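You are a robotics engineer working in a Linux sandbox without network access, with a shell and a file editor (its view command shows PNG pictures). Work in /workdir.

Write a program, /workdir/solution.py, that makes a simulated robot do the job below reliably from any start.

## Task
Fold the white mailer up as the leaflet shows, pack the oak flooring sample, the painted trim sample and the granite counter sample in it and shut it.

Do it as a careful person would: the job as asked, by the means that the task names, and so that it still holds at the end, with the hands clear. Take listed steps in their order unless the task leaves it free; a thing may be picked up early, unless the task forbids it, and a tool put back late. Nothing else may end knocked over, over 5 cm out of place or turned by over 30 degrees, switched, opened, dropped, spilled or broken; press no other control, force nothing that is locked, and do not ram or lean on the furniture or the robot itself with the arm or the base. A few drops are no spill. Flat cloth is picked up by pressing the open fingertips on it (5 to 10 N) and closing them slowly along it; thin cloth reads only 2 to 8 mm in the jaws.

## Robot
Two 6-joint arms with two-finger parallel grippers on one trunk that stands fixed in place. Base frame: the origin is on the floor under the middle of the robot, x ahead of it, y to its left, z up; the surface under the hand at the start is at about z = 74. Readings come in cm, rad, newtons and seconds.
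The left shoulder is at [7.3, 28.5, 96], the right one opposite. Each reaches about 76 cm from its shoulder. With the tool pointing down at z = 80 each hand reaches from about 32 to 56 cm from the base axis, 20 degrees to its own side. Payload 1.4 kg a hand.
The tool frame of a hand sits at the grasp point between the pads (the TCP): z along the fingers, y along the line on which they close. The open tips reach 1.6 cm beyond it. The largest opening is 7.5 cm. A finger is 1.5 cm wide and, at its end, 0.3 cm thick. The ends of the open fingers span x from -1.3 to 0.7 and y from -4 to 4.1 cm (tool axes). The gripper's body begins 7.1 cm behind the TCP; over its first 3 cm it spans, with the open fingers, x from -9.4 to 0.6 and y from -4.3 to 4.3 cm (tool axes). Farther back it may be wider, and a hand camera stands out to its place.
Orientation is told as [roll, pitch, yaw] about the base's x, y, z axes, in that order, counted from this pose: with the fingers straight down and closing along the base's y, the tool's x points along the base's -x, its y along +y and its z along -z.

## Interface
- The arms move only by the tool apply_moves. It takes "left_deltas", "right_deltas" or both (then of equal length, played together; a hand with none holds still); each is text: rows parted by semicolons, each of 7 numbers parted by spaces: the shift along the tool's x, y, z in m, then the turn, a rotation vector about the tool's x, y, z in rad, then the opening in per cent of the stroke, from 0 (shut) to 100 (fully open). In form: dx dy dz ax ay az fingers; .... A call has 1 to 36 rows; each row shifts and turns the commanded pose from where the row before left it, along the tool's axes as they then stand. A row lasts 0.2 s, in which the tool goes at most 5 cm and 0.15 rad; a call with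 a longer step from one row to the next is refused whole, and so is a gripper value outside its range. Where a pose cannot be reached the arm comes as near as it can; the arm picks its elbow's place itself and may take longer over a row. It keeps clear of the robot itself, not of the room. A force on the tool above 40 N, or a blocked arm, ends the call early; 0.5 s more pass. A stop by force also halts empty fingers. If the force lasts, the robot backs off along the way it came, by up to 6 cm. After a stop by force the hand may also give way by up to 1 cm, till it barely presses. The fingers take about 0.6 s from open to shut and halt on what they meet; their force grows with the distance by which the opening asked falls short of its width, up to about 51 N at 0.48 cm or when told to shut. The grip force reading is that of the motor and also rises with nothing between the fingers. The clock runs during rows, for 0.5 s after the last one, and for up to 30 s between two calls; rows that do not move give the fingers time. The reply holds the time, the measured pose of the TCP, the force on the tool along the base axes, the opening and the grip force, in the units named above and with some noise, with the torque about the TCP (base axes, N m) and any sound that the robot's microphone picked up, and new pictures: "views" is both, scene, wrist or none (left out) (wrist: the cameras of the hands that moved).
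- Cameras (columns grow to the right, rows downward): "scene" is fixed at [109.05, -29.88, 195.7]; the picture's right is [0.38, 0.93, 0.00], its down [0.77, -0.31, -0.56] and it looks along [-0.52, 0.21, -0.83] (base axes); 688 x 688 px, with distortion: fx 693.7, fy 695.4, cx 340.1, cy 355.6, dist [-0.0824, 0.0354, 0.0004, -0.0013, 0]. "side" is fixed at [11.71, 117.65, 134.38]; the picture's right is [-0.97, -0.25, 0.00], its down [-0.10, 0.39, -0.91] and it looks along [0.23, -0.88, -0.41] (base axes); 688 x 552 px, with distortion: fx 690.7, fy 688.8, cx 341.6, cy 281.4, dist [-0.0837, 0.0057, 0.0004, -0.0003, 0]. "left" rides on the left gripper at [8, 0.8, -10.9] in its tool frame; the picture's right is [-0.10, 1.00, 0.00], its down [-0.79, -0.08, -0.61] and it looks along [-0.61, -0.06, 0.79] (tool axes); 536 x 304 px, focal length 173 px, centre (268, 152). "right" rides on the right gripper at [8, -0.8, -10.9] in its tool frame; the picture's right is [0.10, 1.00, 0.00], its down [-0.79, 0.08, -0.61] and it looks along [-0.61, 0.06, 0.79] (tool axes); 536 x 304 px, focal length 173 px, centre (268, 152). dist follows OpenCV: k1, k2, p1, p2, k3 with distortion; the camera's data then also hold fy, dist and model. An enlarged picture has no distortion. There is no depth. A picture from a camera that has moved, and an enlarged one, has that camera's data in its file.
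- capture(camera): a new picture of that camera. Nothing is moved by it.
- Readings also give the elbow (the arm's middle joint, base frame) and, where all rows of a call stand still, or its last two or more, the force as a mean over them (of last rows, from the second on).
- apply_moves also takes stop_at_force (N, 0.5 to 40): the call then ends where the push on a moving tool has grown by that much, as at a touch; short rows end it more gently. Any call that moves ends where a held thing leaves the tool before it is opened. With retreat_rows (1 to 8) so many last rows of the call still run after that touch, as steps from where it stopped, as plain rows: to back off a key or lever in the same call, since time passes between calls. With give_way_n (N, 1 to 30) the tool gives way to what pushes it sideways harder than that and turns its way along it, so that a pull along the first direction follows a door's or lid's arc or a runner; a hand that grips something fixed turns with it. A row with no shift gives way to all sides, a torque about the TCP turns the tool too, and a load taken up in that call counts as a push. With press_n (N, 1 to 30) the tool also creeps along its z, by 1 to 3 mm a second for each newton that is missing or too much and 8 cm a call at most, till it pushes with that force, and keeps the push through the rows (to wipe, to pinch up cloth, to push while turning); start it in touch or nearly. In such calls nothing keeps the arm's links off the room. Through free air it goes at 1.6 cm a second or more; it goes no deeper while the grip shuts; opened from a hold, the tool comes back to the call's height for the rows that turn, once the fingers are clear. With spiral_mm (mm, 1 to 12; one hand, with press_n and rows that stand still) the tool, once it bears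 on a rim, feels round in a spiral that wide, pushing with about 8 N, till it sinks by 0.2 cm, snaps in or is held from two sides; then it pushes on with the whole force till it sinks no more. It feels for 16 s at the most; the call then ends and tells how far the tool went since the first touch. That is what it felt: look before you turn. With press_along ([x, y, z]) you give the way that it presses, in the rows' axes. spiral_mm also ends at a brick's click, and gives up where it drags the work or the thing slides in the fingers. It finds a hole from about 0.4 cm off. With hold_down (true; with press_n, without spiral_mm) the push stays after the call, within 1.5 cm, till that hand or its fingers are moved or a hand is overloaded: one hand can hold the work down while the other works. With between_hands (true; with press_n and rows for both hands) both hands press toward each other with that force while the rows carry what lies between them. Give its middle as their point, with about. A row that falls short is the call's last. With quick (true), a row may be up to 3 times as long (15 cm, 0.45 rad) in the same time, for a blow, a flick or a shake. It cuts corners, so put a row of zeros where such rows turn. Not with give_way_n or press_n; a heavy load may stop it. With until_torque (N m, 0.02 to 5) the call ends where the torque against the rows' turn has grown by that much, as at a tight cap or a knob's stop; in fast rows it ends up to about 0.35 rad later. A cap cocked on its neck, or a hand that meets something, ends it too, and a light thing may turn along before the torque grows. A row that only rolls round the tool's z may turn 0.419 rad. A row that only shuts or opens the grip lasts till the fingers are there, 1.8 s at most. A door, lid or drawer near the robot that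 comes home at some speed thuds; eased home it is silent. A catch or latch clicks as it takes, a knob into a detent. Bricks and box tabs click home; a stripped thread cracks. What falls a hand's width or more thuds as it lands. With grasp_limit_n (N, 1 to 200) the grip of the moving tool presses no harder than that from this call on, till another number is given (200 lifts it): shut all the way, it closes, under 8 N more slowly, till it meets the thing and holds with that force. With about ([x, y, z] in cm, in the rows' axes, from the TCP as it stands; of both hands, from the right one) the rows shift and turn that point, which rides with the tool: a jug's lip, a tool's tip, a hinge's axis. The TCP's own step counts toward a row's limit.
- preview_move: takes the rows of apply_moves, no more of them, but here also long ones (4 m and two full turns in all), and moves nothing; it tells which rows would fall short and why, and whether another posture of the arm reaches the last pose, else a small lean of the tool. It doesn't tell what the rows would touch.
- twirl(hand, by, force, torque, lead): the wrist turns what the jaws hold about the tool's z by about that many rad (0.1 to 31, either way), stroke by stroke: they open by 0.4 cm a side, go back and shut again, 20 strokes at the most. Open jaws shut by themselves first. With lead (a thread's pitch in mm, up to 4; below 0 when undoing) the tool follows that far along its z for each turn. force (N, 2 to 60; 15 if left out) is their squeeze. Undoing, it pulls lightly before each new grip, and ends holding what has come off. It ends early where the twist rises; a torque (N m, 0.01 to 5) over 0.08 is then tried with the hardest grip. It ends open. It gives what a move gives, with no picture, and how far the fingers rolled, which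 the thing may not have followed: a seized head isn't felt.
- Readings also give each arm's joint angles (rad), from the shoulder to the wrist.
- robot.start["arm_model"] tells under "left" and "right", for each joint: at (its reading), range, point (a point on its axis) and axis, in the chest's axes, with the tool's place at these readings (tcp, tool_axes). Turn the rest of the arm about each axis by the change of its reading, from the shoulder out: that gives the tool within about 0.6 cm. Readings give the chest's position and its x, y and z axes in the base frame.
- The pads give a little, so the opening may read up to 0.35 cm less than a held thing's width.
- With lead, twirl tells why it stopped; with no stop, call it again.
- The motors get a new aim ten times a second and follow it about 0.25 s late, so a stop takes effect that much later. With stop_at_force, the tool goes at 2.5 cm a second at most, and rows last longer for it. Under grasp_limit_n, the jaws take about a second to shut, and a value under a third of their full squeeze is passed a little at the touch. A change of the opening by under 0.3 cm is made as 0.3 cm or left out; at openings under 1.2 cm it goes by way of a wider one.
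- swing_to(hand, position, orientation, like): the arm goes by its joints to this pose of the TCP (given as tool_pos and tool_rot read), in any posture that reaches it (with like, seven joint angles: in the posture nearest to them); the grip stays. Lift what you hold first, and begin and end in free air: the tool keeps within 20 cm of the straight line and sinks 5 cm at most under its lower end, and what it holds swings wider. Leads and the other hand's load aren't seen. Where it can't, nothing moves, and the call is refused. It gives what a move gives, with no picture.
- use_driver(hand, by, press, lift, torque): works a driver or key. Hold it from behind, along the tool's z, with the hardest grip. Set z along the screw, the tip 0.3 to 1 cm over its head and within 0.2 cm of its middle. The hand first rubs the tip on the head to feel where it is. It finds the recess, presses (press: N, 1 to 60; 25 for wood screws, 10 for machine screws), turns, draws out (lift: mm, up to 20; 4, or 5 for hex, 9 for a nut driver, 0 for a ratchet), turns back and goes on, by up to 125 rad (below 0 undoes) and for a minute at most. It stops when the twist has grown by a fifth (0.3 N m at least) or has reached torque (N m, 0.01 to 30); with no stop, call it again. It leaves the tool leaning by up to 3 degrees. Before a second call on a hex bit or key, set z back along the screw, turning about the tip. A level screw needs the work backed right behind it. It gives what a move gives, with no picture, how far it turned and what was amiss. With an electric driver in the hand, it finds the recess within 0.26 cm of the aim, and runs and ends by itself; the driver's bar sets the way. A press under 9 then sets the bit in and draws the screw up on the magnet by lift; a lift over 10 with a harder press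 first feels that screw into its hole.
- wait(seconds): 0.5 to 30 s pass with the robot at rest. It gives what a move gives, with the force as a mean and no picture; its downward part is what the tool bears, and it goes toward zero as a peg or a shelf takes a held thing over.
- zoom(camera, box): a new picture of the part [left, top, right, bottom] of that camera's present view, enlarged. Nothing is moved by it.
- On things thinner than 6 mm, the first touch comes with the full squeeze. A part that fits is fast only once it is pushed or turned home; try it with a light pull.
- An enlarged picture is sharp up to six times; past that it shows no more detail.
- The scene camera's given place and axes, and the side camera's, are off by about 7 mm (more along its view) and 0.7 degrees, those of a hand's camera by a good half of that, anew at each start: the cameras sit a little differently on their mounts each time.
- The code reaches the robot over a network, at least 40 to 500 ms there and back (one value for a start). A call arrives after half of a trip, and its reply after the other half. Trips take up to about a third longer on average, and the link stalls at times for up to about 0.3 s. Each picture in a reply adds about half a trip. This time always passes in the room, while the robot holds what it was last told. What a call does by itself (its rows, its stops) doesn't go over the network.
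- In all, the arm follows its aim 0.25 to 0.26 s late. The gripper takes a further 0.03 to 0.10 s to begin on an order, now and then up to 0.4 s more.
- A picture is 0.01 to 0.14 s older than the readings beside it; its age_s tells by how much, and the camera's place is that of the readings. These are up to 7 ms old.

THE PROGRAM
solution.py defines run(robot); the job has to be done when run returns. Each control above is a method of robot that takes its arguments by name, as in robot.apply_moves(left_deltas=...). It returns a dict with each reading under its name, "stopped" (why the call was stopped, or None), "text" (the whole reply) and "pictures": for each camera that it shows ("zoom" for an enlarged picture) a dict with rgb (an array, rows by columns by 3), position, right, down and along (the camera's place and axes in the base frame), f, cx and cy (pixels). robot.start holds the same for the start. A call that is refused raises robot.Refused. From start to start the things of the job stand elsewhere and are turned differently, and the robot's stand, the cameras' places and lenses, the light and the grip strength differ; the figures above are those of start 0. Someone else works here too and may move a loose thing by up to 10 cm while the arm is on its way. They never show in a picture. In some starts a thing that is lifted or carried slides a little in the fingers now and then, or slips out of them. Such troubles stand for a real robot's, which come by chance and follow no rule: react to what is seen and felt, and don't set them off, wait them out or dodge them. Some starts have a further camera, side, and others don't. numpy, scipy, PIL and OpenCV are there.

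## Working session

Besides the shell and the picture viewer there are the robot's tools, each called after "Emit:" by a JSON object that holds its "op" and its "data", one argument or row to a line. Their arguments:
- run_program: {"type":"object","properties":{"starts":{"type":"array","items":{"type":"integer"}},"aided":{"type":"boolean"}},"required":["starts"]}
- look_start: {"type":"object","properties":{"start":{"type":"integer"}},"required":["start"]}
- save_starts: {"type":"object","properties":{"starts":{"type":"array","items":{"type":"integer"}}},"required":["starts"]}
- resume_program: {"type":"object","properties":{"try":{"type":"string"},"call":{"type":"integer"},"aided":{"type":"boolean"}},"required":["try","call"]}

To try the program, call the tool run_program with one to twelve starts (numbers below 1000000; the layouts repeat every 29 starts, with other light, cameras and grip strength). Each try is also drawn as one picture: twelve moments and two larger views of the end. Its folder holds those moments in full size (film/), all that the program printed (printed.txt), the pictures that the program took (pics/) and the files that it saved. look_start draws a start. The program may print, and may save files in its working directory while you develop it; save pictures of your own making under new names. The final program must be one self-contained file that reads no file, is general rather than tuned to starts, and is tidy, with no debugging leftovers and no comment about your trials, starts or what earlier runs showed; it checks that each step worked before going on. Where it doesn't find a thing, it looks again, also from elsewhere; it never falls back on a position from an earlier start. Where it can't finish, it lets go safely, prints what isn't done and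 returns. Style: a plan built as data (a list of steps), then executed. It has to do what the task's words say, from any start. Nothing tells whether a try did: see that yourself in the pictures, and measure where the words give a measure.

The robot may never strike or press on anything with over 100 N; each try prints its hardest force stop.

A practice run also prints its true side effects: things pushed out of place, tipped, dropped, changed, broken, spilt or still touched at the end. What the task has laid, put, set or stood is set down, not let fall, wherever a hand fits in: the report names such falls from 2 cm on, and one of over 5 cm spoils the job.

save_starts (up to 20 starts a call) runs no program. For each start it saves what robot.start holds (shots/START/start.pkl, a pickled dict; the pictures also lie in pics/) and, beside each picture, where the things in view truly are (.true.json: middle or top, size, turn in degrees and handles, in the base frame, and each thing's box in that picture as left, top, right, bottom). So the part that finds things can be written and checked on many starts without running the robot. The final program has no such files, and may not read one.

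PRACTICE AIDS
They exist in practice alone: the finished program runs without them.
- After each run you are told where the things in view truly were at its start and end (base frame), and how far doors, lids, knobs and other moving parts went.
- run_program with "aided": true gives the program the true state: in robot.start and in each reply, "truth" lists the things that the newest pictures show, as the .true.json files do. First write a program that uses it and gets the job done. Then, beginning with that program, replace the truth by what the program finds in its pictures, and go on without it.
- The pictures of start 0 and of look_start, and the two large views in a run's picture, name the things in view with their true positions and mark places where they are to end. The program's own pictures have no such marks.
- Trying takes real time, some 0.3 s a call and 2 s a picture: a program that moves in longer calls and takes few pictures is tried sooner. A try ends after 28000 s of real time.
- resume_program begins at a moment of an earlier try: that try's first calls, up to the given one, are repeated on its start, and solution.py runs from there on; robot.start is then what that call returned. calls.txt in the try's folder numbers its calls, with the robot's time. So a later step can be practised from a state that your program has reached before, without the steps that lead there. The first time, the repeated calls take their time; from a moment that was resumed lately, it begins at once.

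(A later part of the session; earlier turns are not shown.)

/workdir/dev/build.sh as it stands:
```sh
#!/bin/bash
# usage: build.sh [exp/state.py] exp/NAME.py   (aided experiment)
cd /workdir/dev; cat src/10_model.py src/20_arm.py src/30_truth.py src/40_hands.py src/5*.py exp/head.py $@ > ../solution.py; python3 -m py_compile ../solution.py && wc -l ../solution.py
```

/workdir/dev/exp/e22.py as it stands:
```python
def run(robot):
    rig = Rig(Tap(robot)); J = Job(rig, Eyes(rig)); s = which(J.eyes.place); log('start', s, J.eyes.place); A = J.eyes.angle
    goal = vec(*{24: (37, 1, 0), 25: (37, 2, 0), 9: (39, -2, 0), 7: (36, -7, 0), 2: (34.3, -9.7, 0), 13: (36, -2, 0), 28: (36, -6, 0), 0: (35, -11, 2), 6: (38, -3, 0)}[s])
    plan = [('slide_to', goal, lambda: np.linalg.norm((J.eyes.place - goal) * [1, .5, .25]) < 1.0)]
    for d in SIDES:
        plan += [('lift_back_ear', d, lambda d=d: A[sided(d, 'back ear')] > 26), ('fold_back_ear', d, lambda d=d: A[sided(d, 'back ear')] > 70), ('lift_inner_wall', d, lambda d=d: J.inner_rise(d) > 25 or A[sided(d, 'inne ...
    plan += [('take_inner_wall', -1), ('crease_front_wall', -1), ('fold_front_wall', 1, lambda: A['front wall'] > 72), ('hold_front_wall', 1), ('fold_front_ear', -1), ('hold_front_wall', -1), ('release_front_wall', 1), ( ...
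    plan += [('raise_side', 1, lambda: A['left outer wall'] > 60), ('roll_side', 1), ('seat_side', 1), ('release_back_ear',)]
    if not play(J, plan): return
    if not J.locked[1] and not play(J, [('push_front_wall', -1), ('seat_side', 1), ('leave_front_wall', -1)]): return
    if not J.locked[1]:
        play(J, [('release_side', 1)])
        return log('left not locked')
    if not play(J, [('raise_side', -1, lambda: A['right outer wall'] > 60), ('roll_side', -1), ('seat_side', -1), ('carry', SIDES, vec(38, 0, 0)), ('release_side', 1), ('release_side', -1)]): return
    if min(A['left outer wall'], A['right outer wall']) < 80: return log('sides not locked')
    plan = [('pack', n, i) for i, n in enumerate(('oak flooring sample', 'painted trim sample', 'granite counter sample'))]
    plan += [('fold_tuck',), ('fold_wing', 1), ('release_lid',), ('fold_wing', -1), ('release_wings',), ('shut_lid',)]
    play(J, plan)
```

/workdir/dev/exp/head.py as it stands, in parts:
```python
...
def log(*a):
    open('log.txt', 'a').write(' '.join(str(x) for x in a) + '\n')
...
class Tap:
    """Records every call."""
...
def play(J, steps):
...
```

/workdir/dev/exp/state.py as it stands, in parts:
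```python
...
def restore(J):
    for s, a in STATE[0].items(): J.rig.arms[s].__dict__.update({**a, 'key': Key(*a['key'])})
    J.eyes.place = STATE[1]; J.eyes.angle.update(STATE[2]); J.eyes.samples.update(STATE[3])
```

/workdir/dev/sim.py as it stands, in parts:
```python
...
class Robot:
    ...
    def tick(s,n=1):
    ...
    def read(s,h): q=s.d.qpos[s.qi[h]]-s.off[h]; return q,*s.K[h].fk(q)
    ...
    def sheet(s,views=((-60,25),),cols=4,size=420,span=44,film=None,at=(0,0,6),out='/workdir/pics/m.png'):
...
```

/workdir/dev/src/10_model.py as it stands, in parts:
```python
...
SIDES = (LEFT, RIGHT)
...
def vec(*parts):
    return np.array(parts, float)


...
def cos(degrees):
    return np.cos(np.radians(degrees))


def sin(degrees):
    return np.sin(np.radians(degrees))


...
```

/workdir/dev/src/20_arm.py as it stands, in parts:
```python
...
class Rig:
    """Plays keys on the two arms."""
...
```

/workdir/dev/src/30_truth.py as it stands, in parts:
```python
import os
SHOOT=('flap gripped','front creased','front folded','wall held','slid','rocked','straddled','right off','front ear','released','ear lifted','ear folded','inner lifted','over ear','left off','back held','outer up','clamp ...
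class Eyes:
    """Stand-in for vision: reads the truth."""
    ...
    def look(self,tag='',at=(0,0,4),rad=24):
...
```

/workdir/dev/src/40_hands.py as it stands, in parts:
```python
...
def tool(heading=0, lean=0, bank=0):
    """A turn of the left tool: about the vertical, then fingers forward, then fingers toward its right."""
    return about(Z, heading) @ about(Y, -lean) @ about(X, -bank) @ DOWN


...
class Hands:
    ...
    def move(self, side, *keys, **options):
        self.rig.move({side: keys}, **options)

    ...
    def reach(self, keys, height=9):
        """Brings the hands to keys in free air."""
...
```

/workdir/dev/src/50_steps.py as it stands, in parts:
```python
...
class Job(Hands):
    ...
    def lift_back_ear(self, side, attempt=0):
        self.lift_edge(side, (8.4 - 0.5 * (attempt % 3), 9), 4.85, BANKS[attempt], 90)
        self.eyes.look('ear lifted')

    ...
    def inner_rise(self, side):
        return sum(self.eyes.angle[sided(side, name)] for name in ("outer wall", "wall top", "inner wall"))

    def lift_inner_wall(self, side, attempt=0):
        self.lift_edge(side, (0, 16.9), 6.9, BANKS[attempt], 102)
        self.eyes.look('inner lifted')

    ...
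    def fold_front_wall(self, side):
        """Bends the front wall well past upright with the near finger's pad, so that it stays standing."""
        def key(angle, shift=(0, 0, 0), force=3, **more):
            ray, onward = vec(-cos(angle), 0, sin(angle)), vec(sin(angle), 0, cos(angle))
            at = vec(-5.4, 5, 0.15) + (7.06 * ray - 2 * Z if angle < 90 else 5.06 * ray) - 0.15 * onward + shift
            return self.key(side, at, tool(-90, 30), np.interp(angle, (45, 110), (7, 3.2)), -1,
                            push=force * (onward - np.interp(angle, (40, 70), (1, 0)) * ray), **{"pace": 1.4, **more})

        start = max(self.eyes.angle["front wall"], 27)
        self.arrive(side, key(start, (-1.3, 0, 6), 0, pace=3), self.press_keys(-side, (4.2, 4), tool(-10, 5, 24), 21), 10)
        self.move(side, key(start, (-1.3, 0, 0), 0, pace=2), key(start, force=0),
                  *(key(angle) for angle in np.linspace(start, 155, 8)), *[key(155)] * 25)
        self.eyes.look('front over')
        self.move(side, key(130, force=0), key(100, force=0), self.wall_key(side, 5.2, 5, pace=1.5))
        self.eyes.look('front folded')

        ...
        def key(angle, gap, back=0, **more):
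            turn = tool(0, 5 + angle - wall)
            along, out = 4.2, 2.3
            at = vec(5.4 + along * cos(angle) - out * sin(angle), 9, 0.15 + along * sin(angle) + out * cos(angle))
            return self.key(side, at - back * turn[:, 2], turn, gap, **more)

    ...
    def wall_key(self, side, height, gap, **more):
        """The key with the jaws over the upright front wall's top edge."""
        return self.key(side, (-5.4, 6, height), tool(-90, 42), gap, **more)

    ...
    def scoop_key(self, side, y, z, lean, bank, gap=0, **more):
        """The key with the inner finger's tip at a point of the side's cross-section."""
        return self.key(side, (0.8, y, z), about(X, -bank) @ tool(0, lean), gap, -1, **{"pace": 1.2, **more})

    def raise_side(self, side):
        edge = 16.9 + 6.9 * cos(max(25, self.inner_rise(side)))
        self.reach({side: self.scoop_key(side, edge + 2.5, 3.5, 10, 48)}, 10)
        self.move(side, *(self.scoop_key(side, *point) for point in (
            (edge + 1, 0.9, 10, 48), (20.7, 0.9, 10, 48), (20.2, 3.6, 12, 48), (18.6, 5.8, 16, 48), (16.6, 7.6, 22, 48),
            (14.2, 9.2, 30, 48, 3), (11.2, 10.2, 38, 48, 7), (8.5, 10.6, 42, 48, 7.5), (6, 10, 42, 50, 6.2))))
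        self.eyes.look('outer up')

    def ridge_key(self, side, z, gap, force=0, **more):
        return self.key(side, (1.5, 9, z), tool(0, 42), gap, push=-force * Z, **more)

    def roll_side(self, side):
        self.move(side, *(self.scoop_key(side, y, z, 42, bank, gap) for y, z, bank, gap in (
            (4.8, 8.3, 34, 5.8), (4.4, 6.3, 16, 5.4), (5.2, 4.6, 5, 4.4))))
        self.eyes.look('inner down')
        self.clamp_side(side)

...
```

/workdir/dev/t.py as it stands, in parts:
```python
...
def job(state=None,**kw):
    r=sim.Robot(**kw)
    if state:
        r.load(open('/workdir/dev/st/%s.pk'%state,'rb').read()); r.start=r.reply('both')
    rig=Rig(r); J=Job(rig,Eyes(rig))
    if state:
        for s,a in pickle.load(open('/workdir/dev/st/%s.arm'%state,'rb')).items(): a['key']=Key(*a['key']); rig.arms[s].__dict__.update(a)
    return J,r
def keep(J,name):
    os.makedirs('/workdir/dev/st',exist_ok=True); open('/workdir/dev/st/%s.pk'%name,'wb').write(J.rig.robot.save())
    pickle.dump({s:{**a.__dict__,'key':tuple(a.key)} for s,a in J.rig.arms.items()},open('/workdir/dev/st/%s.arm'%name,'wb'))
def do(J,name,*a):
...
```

View /workdir/pics/m.png

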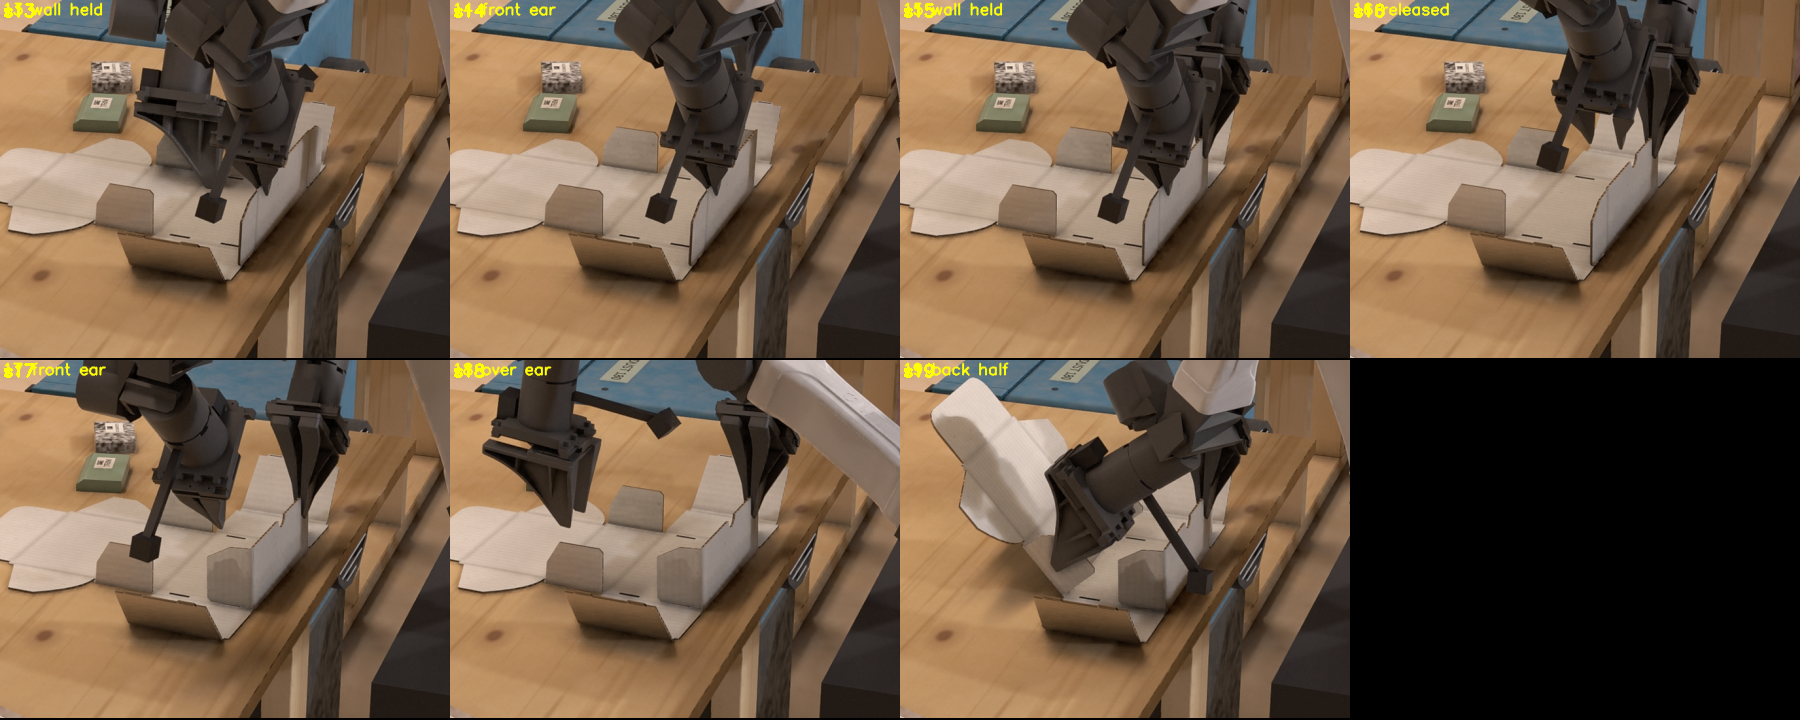

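```bash
cd /workdir/dev; python3 - <<'E'
p='src/50_steps.py'; t=open(p).read()
t=t.replace("return self.key(side, (-5.4, 6, height), tool(-90, 42), gap, **more)","return self.key(side, (-5.4, 5.3, height), tool(-90, 41), gap, **more)")
t=t.replace("self.wall_key(side, 5.2,","self.wall_key(side, 5.4,")
t=t.replace("BANKS[attempt], 102)","BANKS[attempt], 90)")
a=t.index("    def raise_side"); b=t.index("    def ridge_key")
t=t[:a]+'''    def raise_side(self, side):
        """Lifts the outer wall by the foot of the inner one, gets under it and pushes it upright."""
        def by_foot(angle):
            ray = vec(0, cos(angle), sin(angle))
            return self.scoop_key(side, *(vec(0, 9.33, 0.15) + 8.1 * ray)[1:], 10, 48, push=-3 * ray)

        edge = 16.9 + 6.9 * cos(max(25, self.inner_rise(side)))
        self.reach({side: self.scoop_key(side, edge + 2.5, 3.5, 10, 48)}, 10)
        self.move(side, self.scoop_key(side, edge + 1, 0.9, 10, 48), self.scoop_key(side, 18.6, 0.8, 10, 48),
                  *map(by_foot, (5, 15, 25, 35, 45, 55, 65, 65)), self.scoop_key(side, 17.5, 5.5, 10, 48), self.scoop_key(side, 18, 1.6, 10, 48))
        self.eyes.look('outer half')
        self.move(side, *(self.scoop_key(side, *point) for point in (
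            (15.2, 1.2, 10, 48), (14.6, 3.6, 14, 48), (13.2, 5.2, 22, 48), (11, 7.2, 32, 48, 2), (8.4, 9.2, 40, 48, 5), (6, 10, 42, 50, 6.2))))
        self.eyes.look('outer up')

'''+t[b:]
open(p,'w').write(t)
E
cat > c.py <<'E'
from t import *
J,r=job(box=(37,0,0),edge=26,samples={'oak flooring sample':(48,40,30),'painted trim sample':(56,-40,100),'granite counter sample':(58,-30,10)})
for st in [('lift_back_ear',1),('fold_back_ear',1),('lift_inner_wall',1),('lift_back_ear',-1),('fold_back_ear',-1),('lift_inner_wall',-1),('take_inner_wall',-1),('crease_front_wall',-1),('fold_front_wall',1),('hold_front_wall',1),('fold_front_ear',-1),('hold_front_wall',-1),('release_front_wall',1),('fold_front_ear',1),('raise_back_wall',)]: do(J,*st)
keep(J,'walls38')
E
python3 c.py | tail -12; cat > c.py <<'E'
from t import *
for top,inner in ((0,25),(10,45),(45,8),(25,0)):
    J,r=job('walls38',edge=26,samples={'oak flooring sample':(48,40,30),'painted trim sample':(56,-40,100),'granite counter sample':(58,-30,10)})
    for n,v in (('outerL',0),('topL',top),('innerL',inner)):
        i=r.cn.index(n); r.d.qpos[r.cq[i]]=np.radians(v); r.set[i]=v; r.emax[i]=2*v; r.org[i]=0; r.sg[i]=1
    r.tick(10); J.eyes.look('set'); r.film=[]; r.every=.6
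    do(J,'raise_side',1); do(J,'roll_side',1)
    if inner==45: r.sheet(cols=6,size=300,film=r.film[4:][::1+len(r.film)//30],views=((0,8),),at=(0,10,5),span=30)
E
python3 c.py
```

```text
== release_front_wall (1,) 3s hh:4.3/lnweb/rpweb@124.7 | lpad>front 35 rpad>front 35
-1 front ear    t135 [37.5  0.  -0.9] tilt 0 lfe=88 low=7
== fold_front_ear (1,) 8s hh:5.9/lpbase/rnbase@131.4 | rpad>front 36 lblade>fearL 5 lcam>innerL 0
-1 over ear     t140 [37.5  0.  -0.9] tilt 0 
-1 back half    t144 [37.5  0.1 -0.8] tilt 0 bw=48 lbe=90
-1 released     t147 [37.4  0.1 -0.9] tilt 0 fw=83
-1 over ear     t152 [37.4  0.1 -0.9] tilt 0 
-1 both         t154 [37.3  0.1 -1. ] tilt 0 rbe=90
-1 carried      t156 [37.6  0.  -0. ] tilt 0 
-1 left off     t161 [37.6  0.  -0. ] tilt 0 lbe=86
-1 back held    t163 [37.6  0.  -0.2] tilt 0 bw=90
== raise_back_wall () 28s  | rpad>front 35 lpad>bearL 5 rpad>bearR 6
-1 set          t164 [37.6  0.  -0.2] tilt 0 fw=83 bw=90 lfe=88 lbe=86 liw=25 rfe=89 rbe=90 rwt=16 riw=29
-1 outer half   t174 [37.5 -0.3  0.2] tilt 0 low=29 lwt=2 liw=13
-1 outer up     t178 [37.1 -1.1  3. ] tilt 0 lfe=90 lbe=90 low=90 lwt=14 liw=42 rbe=95
== raise_side (1,) 14s  | rpad>bearR 6 lblade>innerL 4 lbase>innerL 4 lrail>innerL 5 lblade>topL 1 lpad>innerL 1
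-1 inner down   t180 [37.1 -1.1  3. ] tilt 0 lwt=19 liw=108
-1 clamped      t183 [37.1 -1.   2.9] tilt 0 lwt=50 liw=120
== roll_side (1,) 5s  | lpad>innerL 4 rpad>bearR 5 lpad>outerL 3 lrail>topL 7
-1 set          t164 [37.6  0.  -0.2] tilt 0 fw=83 bw=90 lfe=88 lbe=86 lwt=10 liw=45 rfe=89 rbe=90 rwt=16 riw=29
-1 outer half   t173 [37.6 -0.2 -0. ] tilt 0 low=26
-1 outer up     t177 [37.3 -0.9  2.2] tilt 0 lbe=89 low=85 lwt=13 liw=57 rbe=94
== raise_side (1,) 13s  | rpad>bearR 6 lblade>innerL 4 lpad>innerL 1 lblade>topL 5 lblade>outerL 2
-1 inner down   t180 [37.3 -0.9  2.2] tilt 0 lid=-4 lwt=23 liw=106 lw=2
-1 clamped      t182 [37.3 -0.8  2. ] tilt 0 lid=0 low=90 lwt=56 liw=115 lw=0
== roll_side (1,) 5s  | lpad>innerL 4 rpad>bearR 5 lpad>outerL 2 lrail>topL 7
-1 set          t164 [37.6  0.  -0.2] tilt 0 fw=83 bw=90 lfe=88 lbe=86 lwt=45 liw=8 rfe=89 rbe=90 rwt=16 riw=29
-1 outer half   t173 [37.5 -0.1  0.5] tilt 0 low=25
-1 outer up     t177 [37.3 -1.9  4.3] tilt 0 lfe=90 lbe=90 low=90 lwt=49 lw=-2 rbe=98
== raise_side (1,) 13s  | rpad>bearR 5 lblade>innerL 3 lblade>outerL 2 lblade>topL 6
-1 inner down   t180 [38.4 -4.   1.5] tilt 0 lid=-4 lw=-7 rbe=100
-1 clamped      t182 [38.7 -3.8 -0.3] tilt 0 lwt=43 rbe=98
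== roll_side (1,) 5s  | lblade>topL 27 rpad>bearR 4 lblade>outerL 9
-1 set          t164 [37.6  0.  -0.2] tilt 0 fw=83 bw=90 lfe=88 lbe=86 lwt=25 rfe=89 rbe=90 rwt=16 riw=29
-1 outer half   t174 [37.5 -0.3  0.3] tilt 0 low=28 lwt=16
-1 outer up     t178 [37.1 -0.9  2.9] tilt 0 lfe=90 lbe=90 low=90 lwt=46 liw=6 rbe=94
== raise_side (1,) 14s  | rpad>bearR 6 lblade>innerL 4 lbase>innerL 4 lrail>innerL 7 lblade>topL 6 lpad>innerL 1
-1 inner down   t180 [37.1 -0.9  2.9] tilt 0 lwt=83 liw=41
-1 clamped      t183 [37.1 -0.9  2.9] tilt 0 lwt=88 liw=86
== roll_side (1,) 5s  | lpad>innerL 3 rpad>bearR 6 lpad>outerL 2 lrail>topL 6
```

View /workdir/pics/m.png

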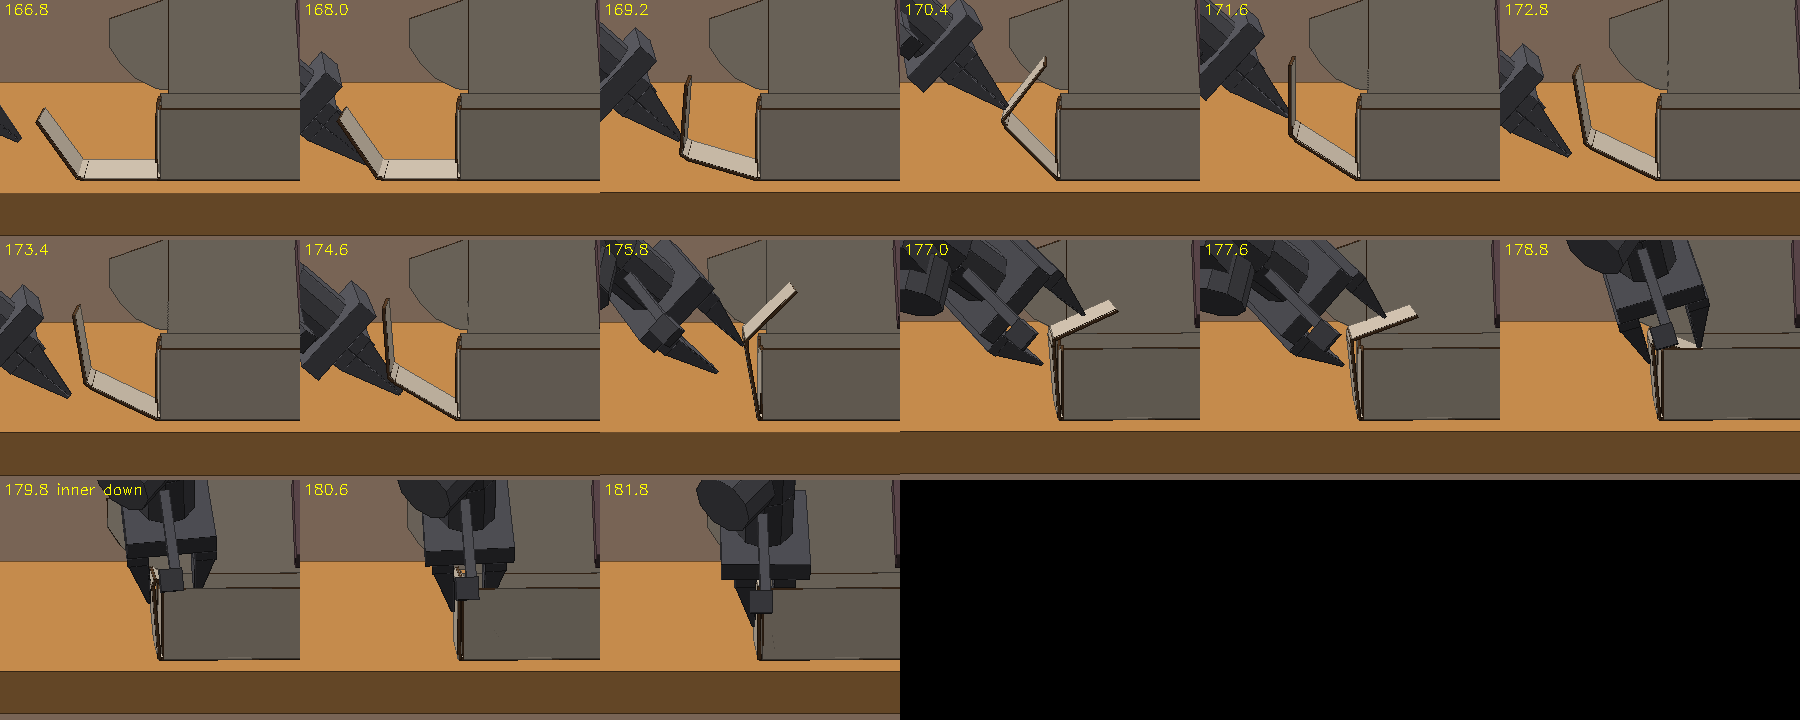

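```bash
cd /workdir/dev; python3 - <<'E'
p='src/50_steps.py'; t=open(p).read()
t=t.replace("(15.2, 1.2, 10, 48), (14.6, 3.6, 14, 48), (13.2, 5.2, 22, 48), (11, 7.2, 32, 48, 2), (8.4, 9.2, 40, 48, 5), (6, 10, 42, 50, 6.2))))","(15.2, 1.2, 10, 48), (14.7, 3.7, 16, 56), (13.6, 6.8, 24, 64, 3), (11.8, 10, 34, 64, 6.4), (8.8, 10.9, 42, 58, 7), (6, 10, 42, 50, 6.4))))")
open(p,'w').write(t)
E
sed -i 's/do(J,.roll_side.,1)/do(J,"roll_side",1); do(J,"seat_side",1)/; s/if inner==45/if top==45/' c.py; python3 c.py | grep -v "^-1 set"
```

```text
-1 outer half   t174 [37.5 -0.3  0.2] tilt 0 low=29 lwt=2 liw=13
-1 outer up     t178 [37.3 -1.   2. ] tilt 0 lbe=89 low=85 lwt=15 liw=52 rbe=94
== raise_side (1,) 14s  | rpad>bearR 6 lblade>innerL 4 lbase>innerL 4 lrail>innerL 6 lblade>topL 1 lpad>innerL 2
-1 inner down   t180 [37.3 -1.   2. ] tilt 0 low=90 liw=111
-1 clamped      t183 [37.3 -1.   1.9] tilt 0 lfe=90 lwt=49 liw=121
== roll_side (1,) 5s  | lpad>innerL 4 rpad>bearR 5 lpad>outerL 3 lrail>topL 8
     seat 1.7 18 grip 3.571854293635809 False
-1 pushed       t185 [37.3 -0.9  1.8] tilt 0 lwt=57 liw=114
     seat 1.3 14 grip 6.046802607797593 False
-1 pushed       t186 [37.3 -1.   1.7] tilt 0 liw=117
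     seat 0.95 14 grip 5.97194638417357 False
-1 pushed       t188 [37.3 -1.   1.6] tilt 0 lwt=60 liw=119
     seat 0.95 24 grip 6.940338213971289 False
-1 pushed       t190 [37.2 -1.   1.5] tilt 0 lwt=67 liw=112
     seat 0.5 14 grip 25.0 False
-1 pushed       t192 [37.2 -1.   1.5] tilt 0 lwt=69
     seat 1.4 26 grip 1.3405423341003684 True
-1 pushed       t194 [37.2 -0.9  1.6] tilt 0 lwt=86 liw=90
== seat_side (1,) 12s beam:5.9/lw2/beam@192.3 | lrail>topL 36 lpad>outerL 33 lpad>innerL 24 rpad>bearR 5
-1 outer half   t173 [37.6 -0.2 -0. ] tilt 0 low=26
-1 outer up     t177 [37.5 -0.2  0.1] tilt 0 lbe=89 low=84 lwt=13 liw=58
== raise_side (1,) 13s  | rpad>bearR 6 lblade>innerL 4 lpad>innerL 1 lblade>topL 1 lblade>outerL 1 lpad>outerL 2
-1 inner down   t180 [37.5 -0.2  0.2] tilt 0 lfe=90 low=90 lwt=27 liw=102
-1 clamped      t182 [37.5 -0.2  0. ] tilt 0 lwt=56 liw=115
== roll_side (1,) 5s  | lpad>outerL 3 lpad>innerL 3 rpad>bearR 5 lrail>topL 6
     seat 1.7 18 grip 4.508942960349758 False
-1 pushed       t184 [37.5 -0.1 -0.3] tilt 0 lwt=67 liw=104
     seat 1.3 14 grip 4.210065199778429 False
-1 pushed       t186 [37.4 -0.1 -0.3] tilt 0 lwt=83 liw=93
     seat 0.95 14 grip 9.695259935954885 False
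-1 pushed       t188 [37.4 -0.1 -0.4] tilt 0 lwt=86
     seat 0.95 24 grip 6.552273103193265 False
-1 pushed       t189 [37.4 -0.1 -0.5] tilt 0 lwt=89 liw=91
     seat 0.5 14 grip 25.0 False
-1 pushed       t191 [37.4 -0.1 -0.5] tilt 0 fw=84 lwt=90
     seat 1.4 26 grip 8.453098221394839e-08 False
-1 pushed       t193 [37.4 -0.2 -0.7] tilt 0 
     seat 0 20 grip 25.0 False
-1 pushed       t195 [37.4 -0.2 -0.8] tilt 0 
== seat_side (1,) 13s beam:5.8/lcam/beam@191.9 | lrail>topL 57 lpad>outerL 33 lpad>innerL 26 rpad>bearR 5
-1 outer half   t173 [37.5 -0.1  0.5] tilt 0 low=25
-1 outer up     t177 [37.5 -0.1  0.4] tilt 0 lbe=89 low=83 lwt=57 liw=10
== raise_side (1,) 13s  | rpad>bearR 5 lblade>innerL 3 lblade>outerL 2 lpad>innerL 1 lpad>outerL 2
-1 inner down   t180 [37.5 -0.1  0.5] tilt 0 lfe=91 low=90 lwt=83 liw=43
-1 clamped      t182 [37.5 -0.1  0.4] tilt 0 lfe=90 lwt=87 liw=87
== roll_side (1,) 5s  | lpad>outerL 3 lpad>innerL 3 rpad>bearR 6 lrail>topL 6
     seat 1.7 18 grip 0.5477237144981468 False
-1 pushed       t184 [37.4 -0.1  0.3] tilt 0 fw=84 lwt=90 liw=83
     seat 1.3 14 grip 4.236855596929048 True
-1 pushed       t186 [37.4 -0.1  0.1] tilt 0 liw=90
== seat_side (1,) 5s  | lrail>topL 28 lpad>innerL 16 rpad>bearR 5 lpad>outerL 35
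-1 outer half   t174 [37.5 -0.3  0.3] tilt 0 low=28 lwt=16
-1 outer up     t178 [37.3 -1.   2.2] tilt 0 lbe=89 low=85 lwt=55 liw=8 rbe=94
== raise_side (1,) 14s  | rpad>bearR 6 lblade>innerL 4 lbase>innerL 4 lrail>innerL 3 lblade>topL 3 lpad>innerL 1
-1 inner down   t180 [37.3 -1.   2.2] tilt 0 lfe=92 low=90 lwt=77 liw=47
-1 clamped      t183 [37.2 -1.   2.3] tilt 0 lfe=89 lwt=85 liw=89
== roll_side (1,) 5s  | lpad>innerL 3 rpad>bearR 5 lpad>outerL 3 lrail>topL 6
     seat 1.7 18 grip 0.47181588031290245 False
-1 pushed       t185 [37.2 -1.   2.2] tilt 0 lwt=88 liw=84
     seat 1.3 14 grip 3.270296547921908 True
-1 pushed       t186 [37.2 -1.   2.1] tilt 0 liw=90
== seat_side (1,) 5s  | lrail>topL 21 lpad>innerL 17 rpad>bearR 5 lpad>outerL 34
```

```bash
cd /workdir/dev; cat resume.py; python3 resume.py 023_start25 114; cat > exp/e23.py <<'E'
def run(robot):
    rig = Rig(Tap(robot)); J = Job(rig, Eyes(rig)); restore(J); A = J.eyes.angle
    if not play(J, [('raise_side', 1), ('roll_side', 1), ('seat_side', 1), ('release_back_ear',)]): return
    if not J.locked[1] and not play(J, [('push_front_wall', -1), ('seat_side', 1), ('leave_front_wall', -1)]): return
    if not J.locked[1]:
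        play(J, [('release_side', 1)])
        return log('left not locked')
    if not play(J, [('raise_side', -1), ('roll_side', -1), ('seat_side', -1), ('carry', SIDES, vec(38, 0, 0)), ('release_side', 1), ('release_side', -1)]): return
    if min(A['left outer wall'], A['right outer wall']) < 80: return log('sides not locked')
    plan = [('pack', n, i) for i, n in enumerate(('oak flooring sample', 'painted trim sample', 'granite counter sample'))]
    plan += [('fold_tuck',), ('fold_wing', 1), ('release_lid',), ('fold_wing', -1), ('release_wings',), ('shut_lid',)]
    play(J, plan)
E
sed -i "s/SHOOT=('flap gripped',/SHOOT=('outer half','inner down','flap gripped',/" src/30_truth.py; ./build.sh exp/state.py exp/e23.py; RES=023_start25:114 QUIET=pushed N=60 python3 pre.py 26 | grep -v '^==' | head -24; tail -3 ../runs/023_start25/calls.txt | cut -c1-150
```

```text
"""resume.py RUN CALL: writes exp/state.py with the program's own state at that call"""
import sys,pickle,base64,numpy as np
S=pickle.load(open('/workdir/runs/%s/states.pkl'%sys.argv[1],'rb')); print(sorted(S))
open('/workdir/dev/exp/state.py','w').write('import base64\nSTATE = pickle.loads(base64.b64decode(%r))\n'%base64.b64encode(pickle.dumps(S[int(sys.argv[2])]))+'''def restore(J):
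    for s, a in STATE[0].items(): J.rig.arms[s].__dict__.update({**a, 'key': Key(*a['key'])})
    J.eyes.place = STATE[1]; J.eyes.angle.update(STATE[2]); J.eyes.samples.update(STATE[3])
''')
[0, 5, 12, 17, 23, 30, 35, 41, 46, 53, 62, 66, 71, 76, 80, 85, 114, 119, 124]
837 ../solution.py
0 outer half   t10 [37.3  1.4 -3.1] tilt 0 fw=81 bw=89 lfe=91 lbe=88 low=27 lwt=11 liw=10 rfe=70 rbe=87 rwt=9 riw=20 
1 outer up     t14 [37.   1.  -1.6] tilt 0 lbe=90 low=90 lwt=20 liw=37 rbe=89 
2 inner down   t17 [37.   1.  -1.5] tilt 0 lwt=27 liw=100 
3 clamped      t20 [36.9  1.1 -1.7] tilt 0 lfe=90 lwt=49 liw=121 
   call 28 a click
10 ear let go   t34 [36.8  1.1 -1.8] tilt 0 fw=83 lwt=86 liw=94 
11 outer half   t45 [36.7  1.2 -1.9] tilt 0 bw=85 lwt=90 liw=90 row=29 riw=8 
12 outer up     t50 [36.7  1.5 -1.7] tilt 0 fw=85 rfe=90 row=90 rwt=17 riw=42 
13 inner down   t53 [36.8  1.5 -1.6] tilt 0 rwt=19 riw=110 
14 clamped      t55 [36.7  1.5 -1.6] tilt 0 rwt=50 riw=121 
   call 58 a click
20 carried      t67 [37.8  0.2  0. ] tilt 0 rwt=90 riw=90 
21 side let go  t69 [37.7  0.2  1.1] tilt 0  
22 side let go  t72 [37.7  0.2  1.2] tilt 0  
23 gripped      t80 [37.7  0.2  1.2] tilt 0  
24 over box     t85 [37.7  0.2  1.2] tilt 0  
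25 set down     t88 [37.7  0.2  1.2] tilt 0  
26 packed       t93 [37.7  0.2  1.2] tilt 0  
27 gripped      t100 [37.7  0.2  1.2] tilt 0  
28 over box     t106 [37.7  0.2  1.2] tilt 0  
29 set down     t109 [37.7  0.2  1.2] tilt 0  
30 packed       t114 [37.7  0.2  1.2] tilt 0  
31 gripped      t125 [37.7  0.2  1.2] tilt 0  
32 over box     t135 [37.7  0.2  1.2] tilt 0  
127 204.0 s capture
128 204.1 s capture
129 204.3 s zoom
```

```bash
cd /workdir/dev; cat exp/e23.py; wc -l src/* exp/head.py; cat lg.sh
```

```text
def run(robot):
    rig = Rig(Tap(robot)); J = Job(rig, Eyes(rig)); restore(J); A = J.eyes.angle
    if not play(J, [('raise_side', 1), ('roll_side', 1), ('seat_side', 1), ('release_back_ear',)]): return
    if not J.locked[1] and not play(J, [('push_front_wall', -1), ('seat_side', 1), ('leave_front_wall', -1)]): return
    if not J.locked[1]:
        play(J, [('release_side', 1)])
        return log('left not locked')
    if not play(J, [('raise_side', -1), ('roll_side', -1), ('seat_side', -1), ('carry', SIDES, vec(38, 0, 0)), ('release_side', 1), ('release_side', -1)]): return
    if min(A['left outer wall'], A['right outer wall']) < 80: return log('sides not locked')
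    plan = [('pack', n, i) for i, n in enumerate(('oak flooring sample', 'painted trim sample', 'granite counter sample'))]
    plan += [('fold_tuck',), ('fold_wing', 1), ('release_lid',), ('fold_wing', -1), ('release_wings',), ('shut_lid',)]
    play(J, plan)
  109 src/10_model.py
  179 src/20_arm.py
   26 src/30_truth.py
  139 src/40_hands.py
  314 src/50_steps.py
   53 exp/head.py
  820 total
#!/bin/bash
# usage: lg.sh 008_start7  -> one line per look
python3 - "$@" <<'P'
import sys,re
t=open('/workdir/runs/%s/log.txt'%sys.argv[1]).read()
t=t.replace(' \n         ',' | ').replace('np.float64','')
t=re.sub(r'\[\s+','[',t); t=re.sub(r'  +',' ',t); t=re.sub(r'\.(\s|\])',r'\1',t)
if len(sys.argv)>2 and sys.argv[2]=='s': t=re.sub(r' \| .*','',t)
print('\n'.join(l[:260] for l in t.split('\n')))
P
```

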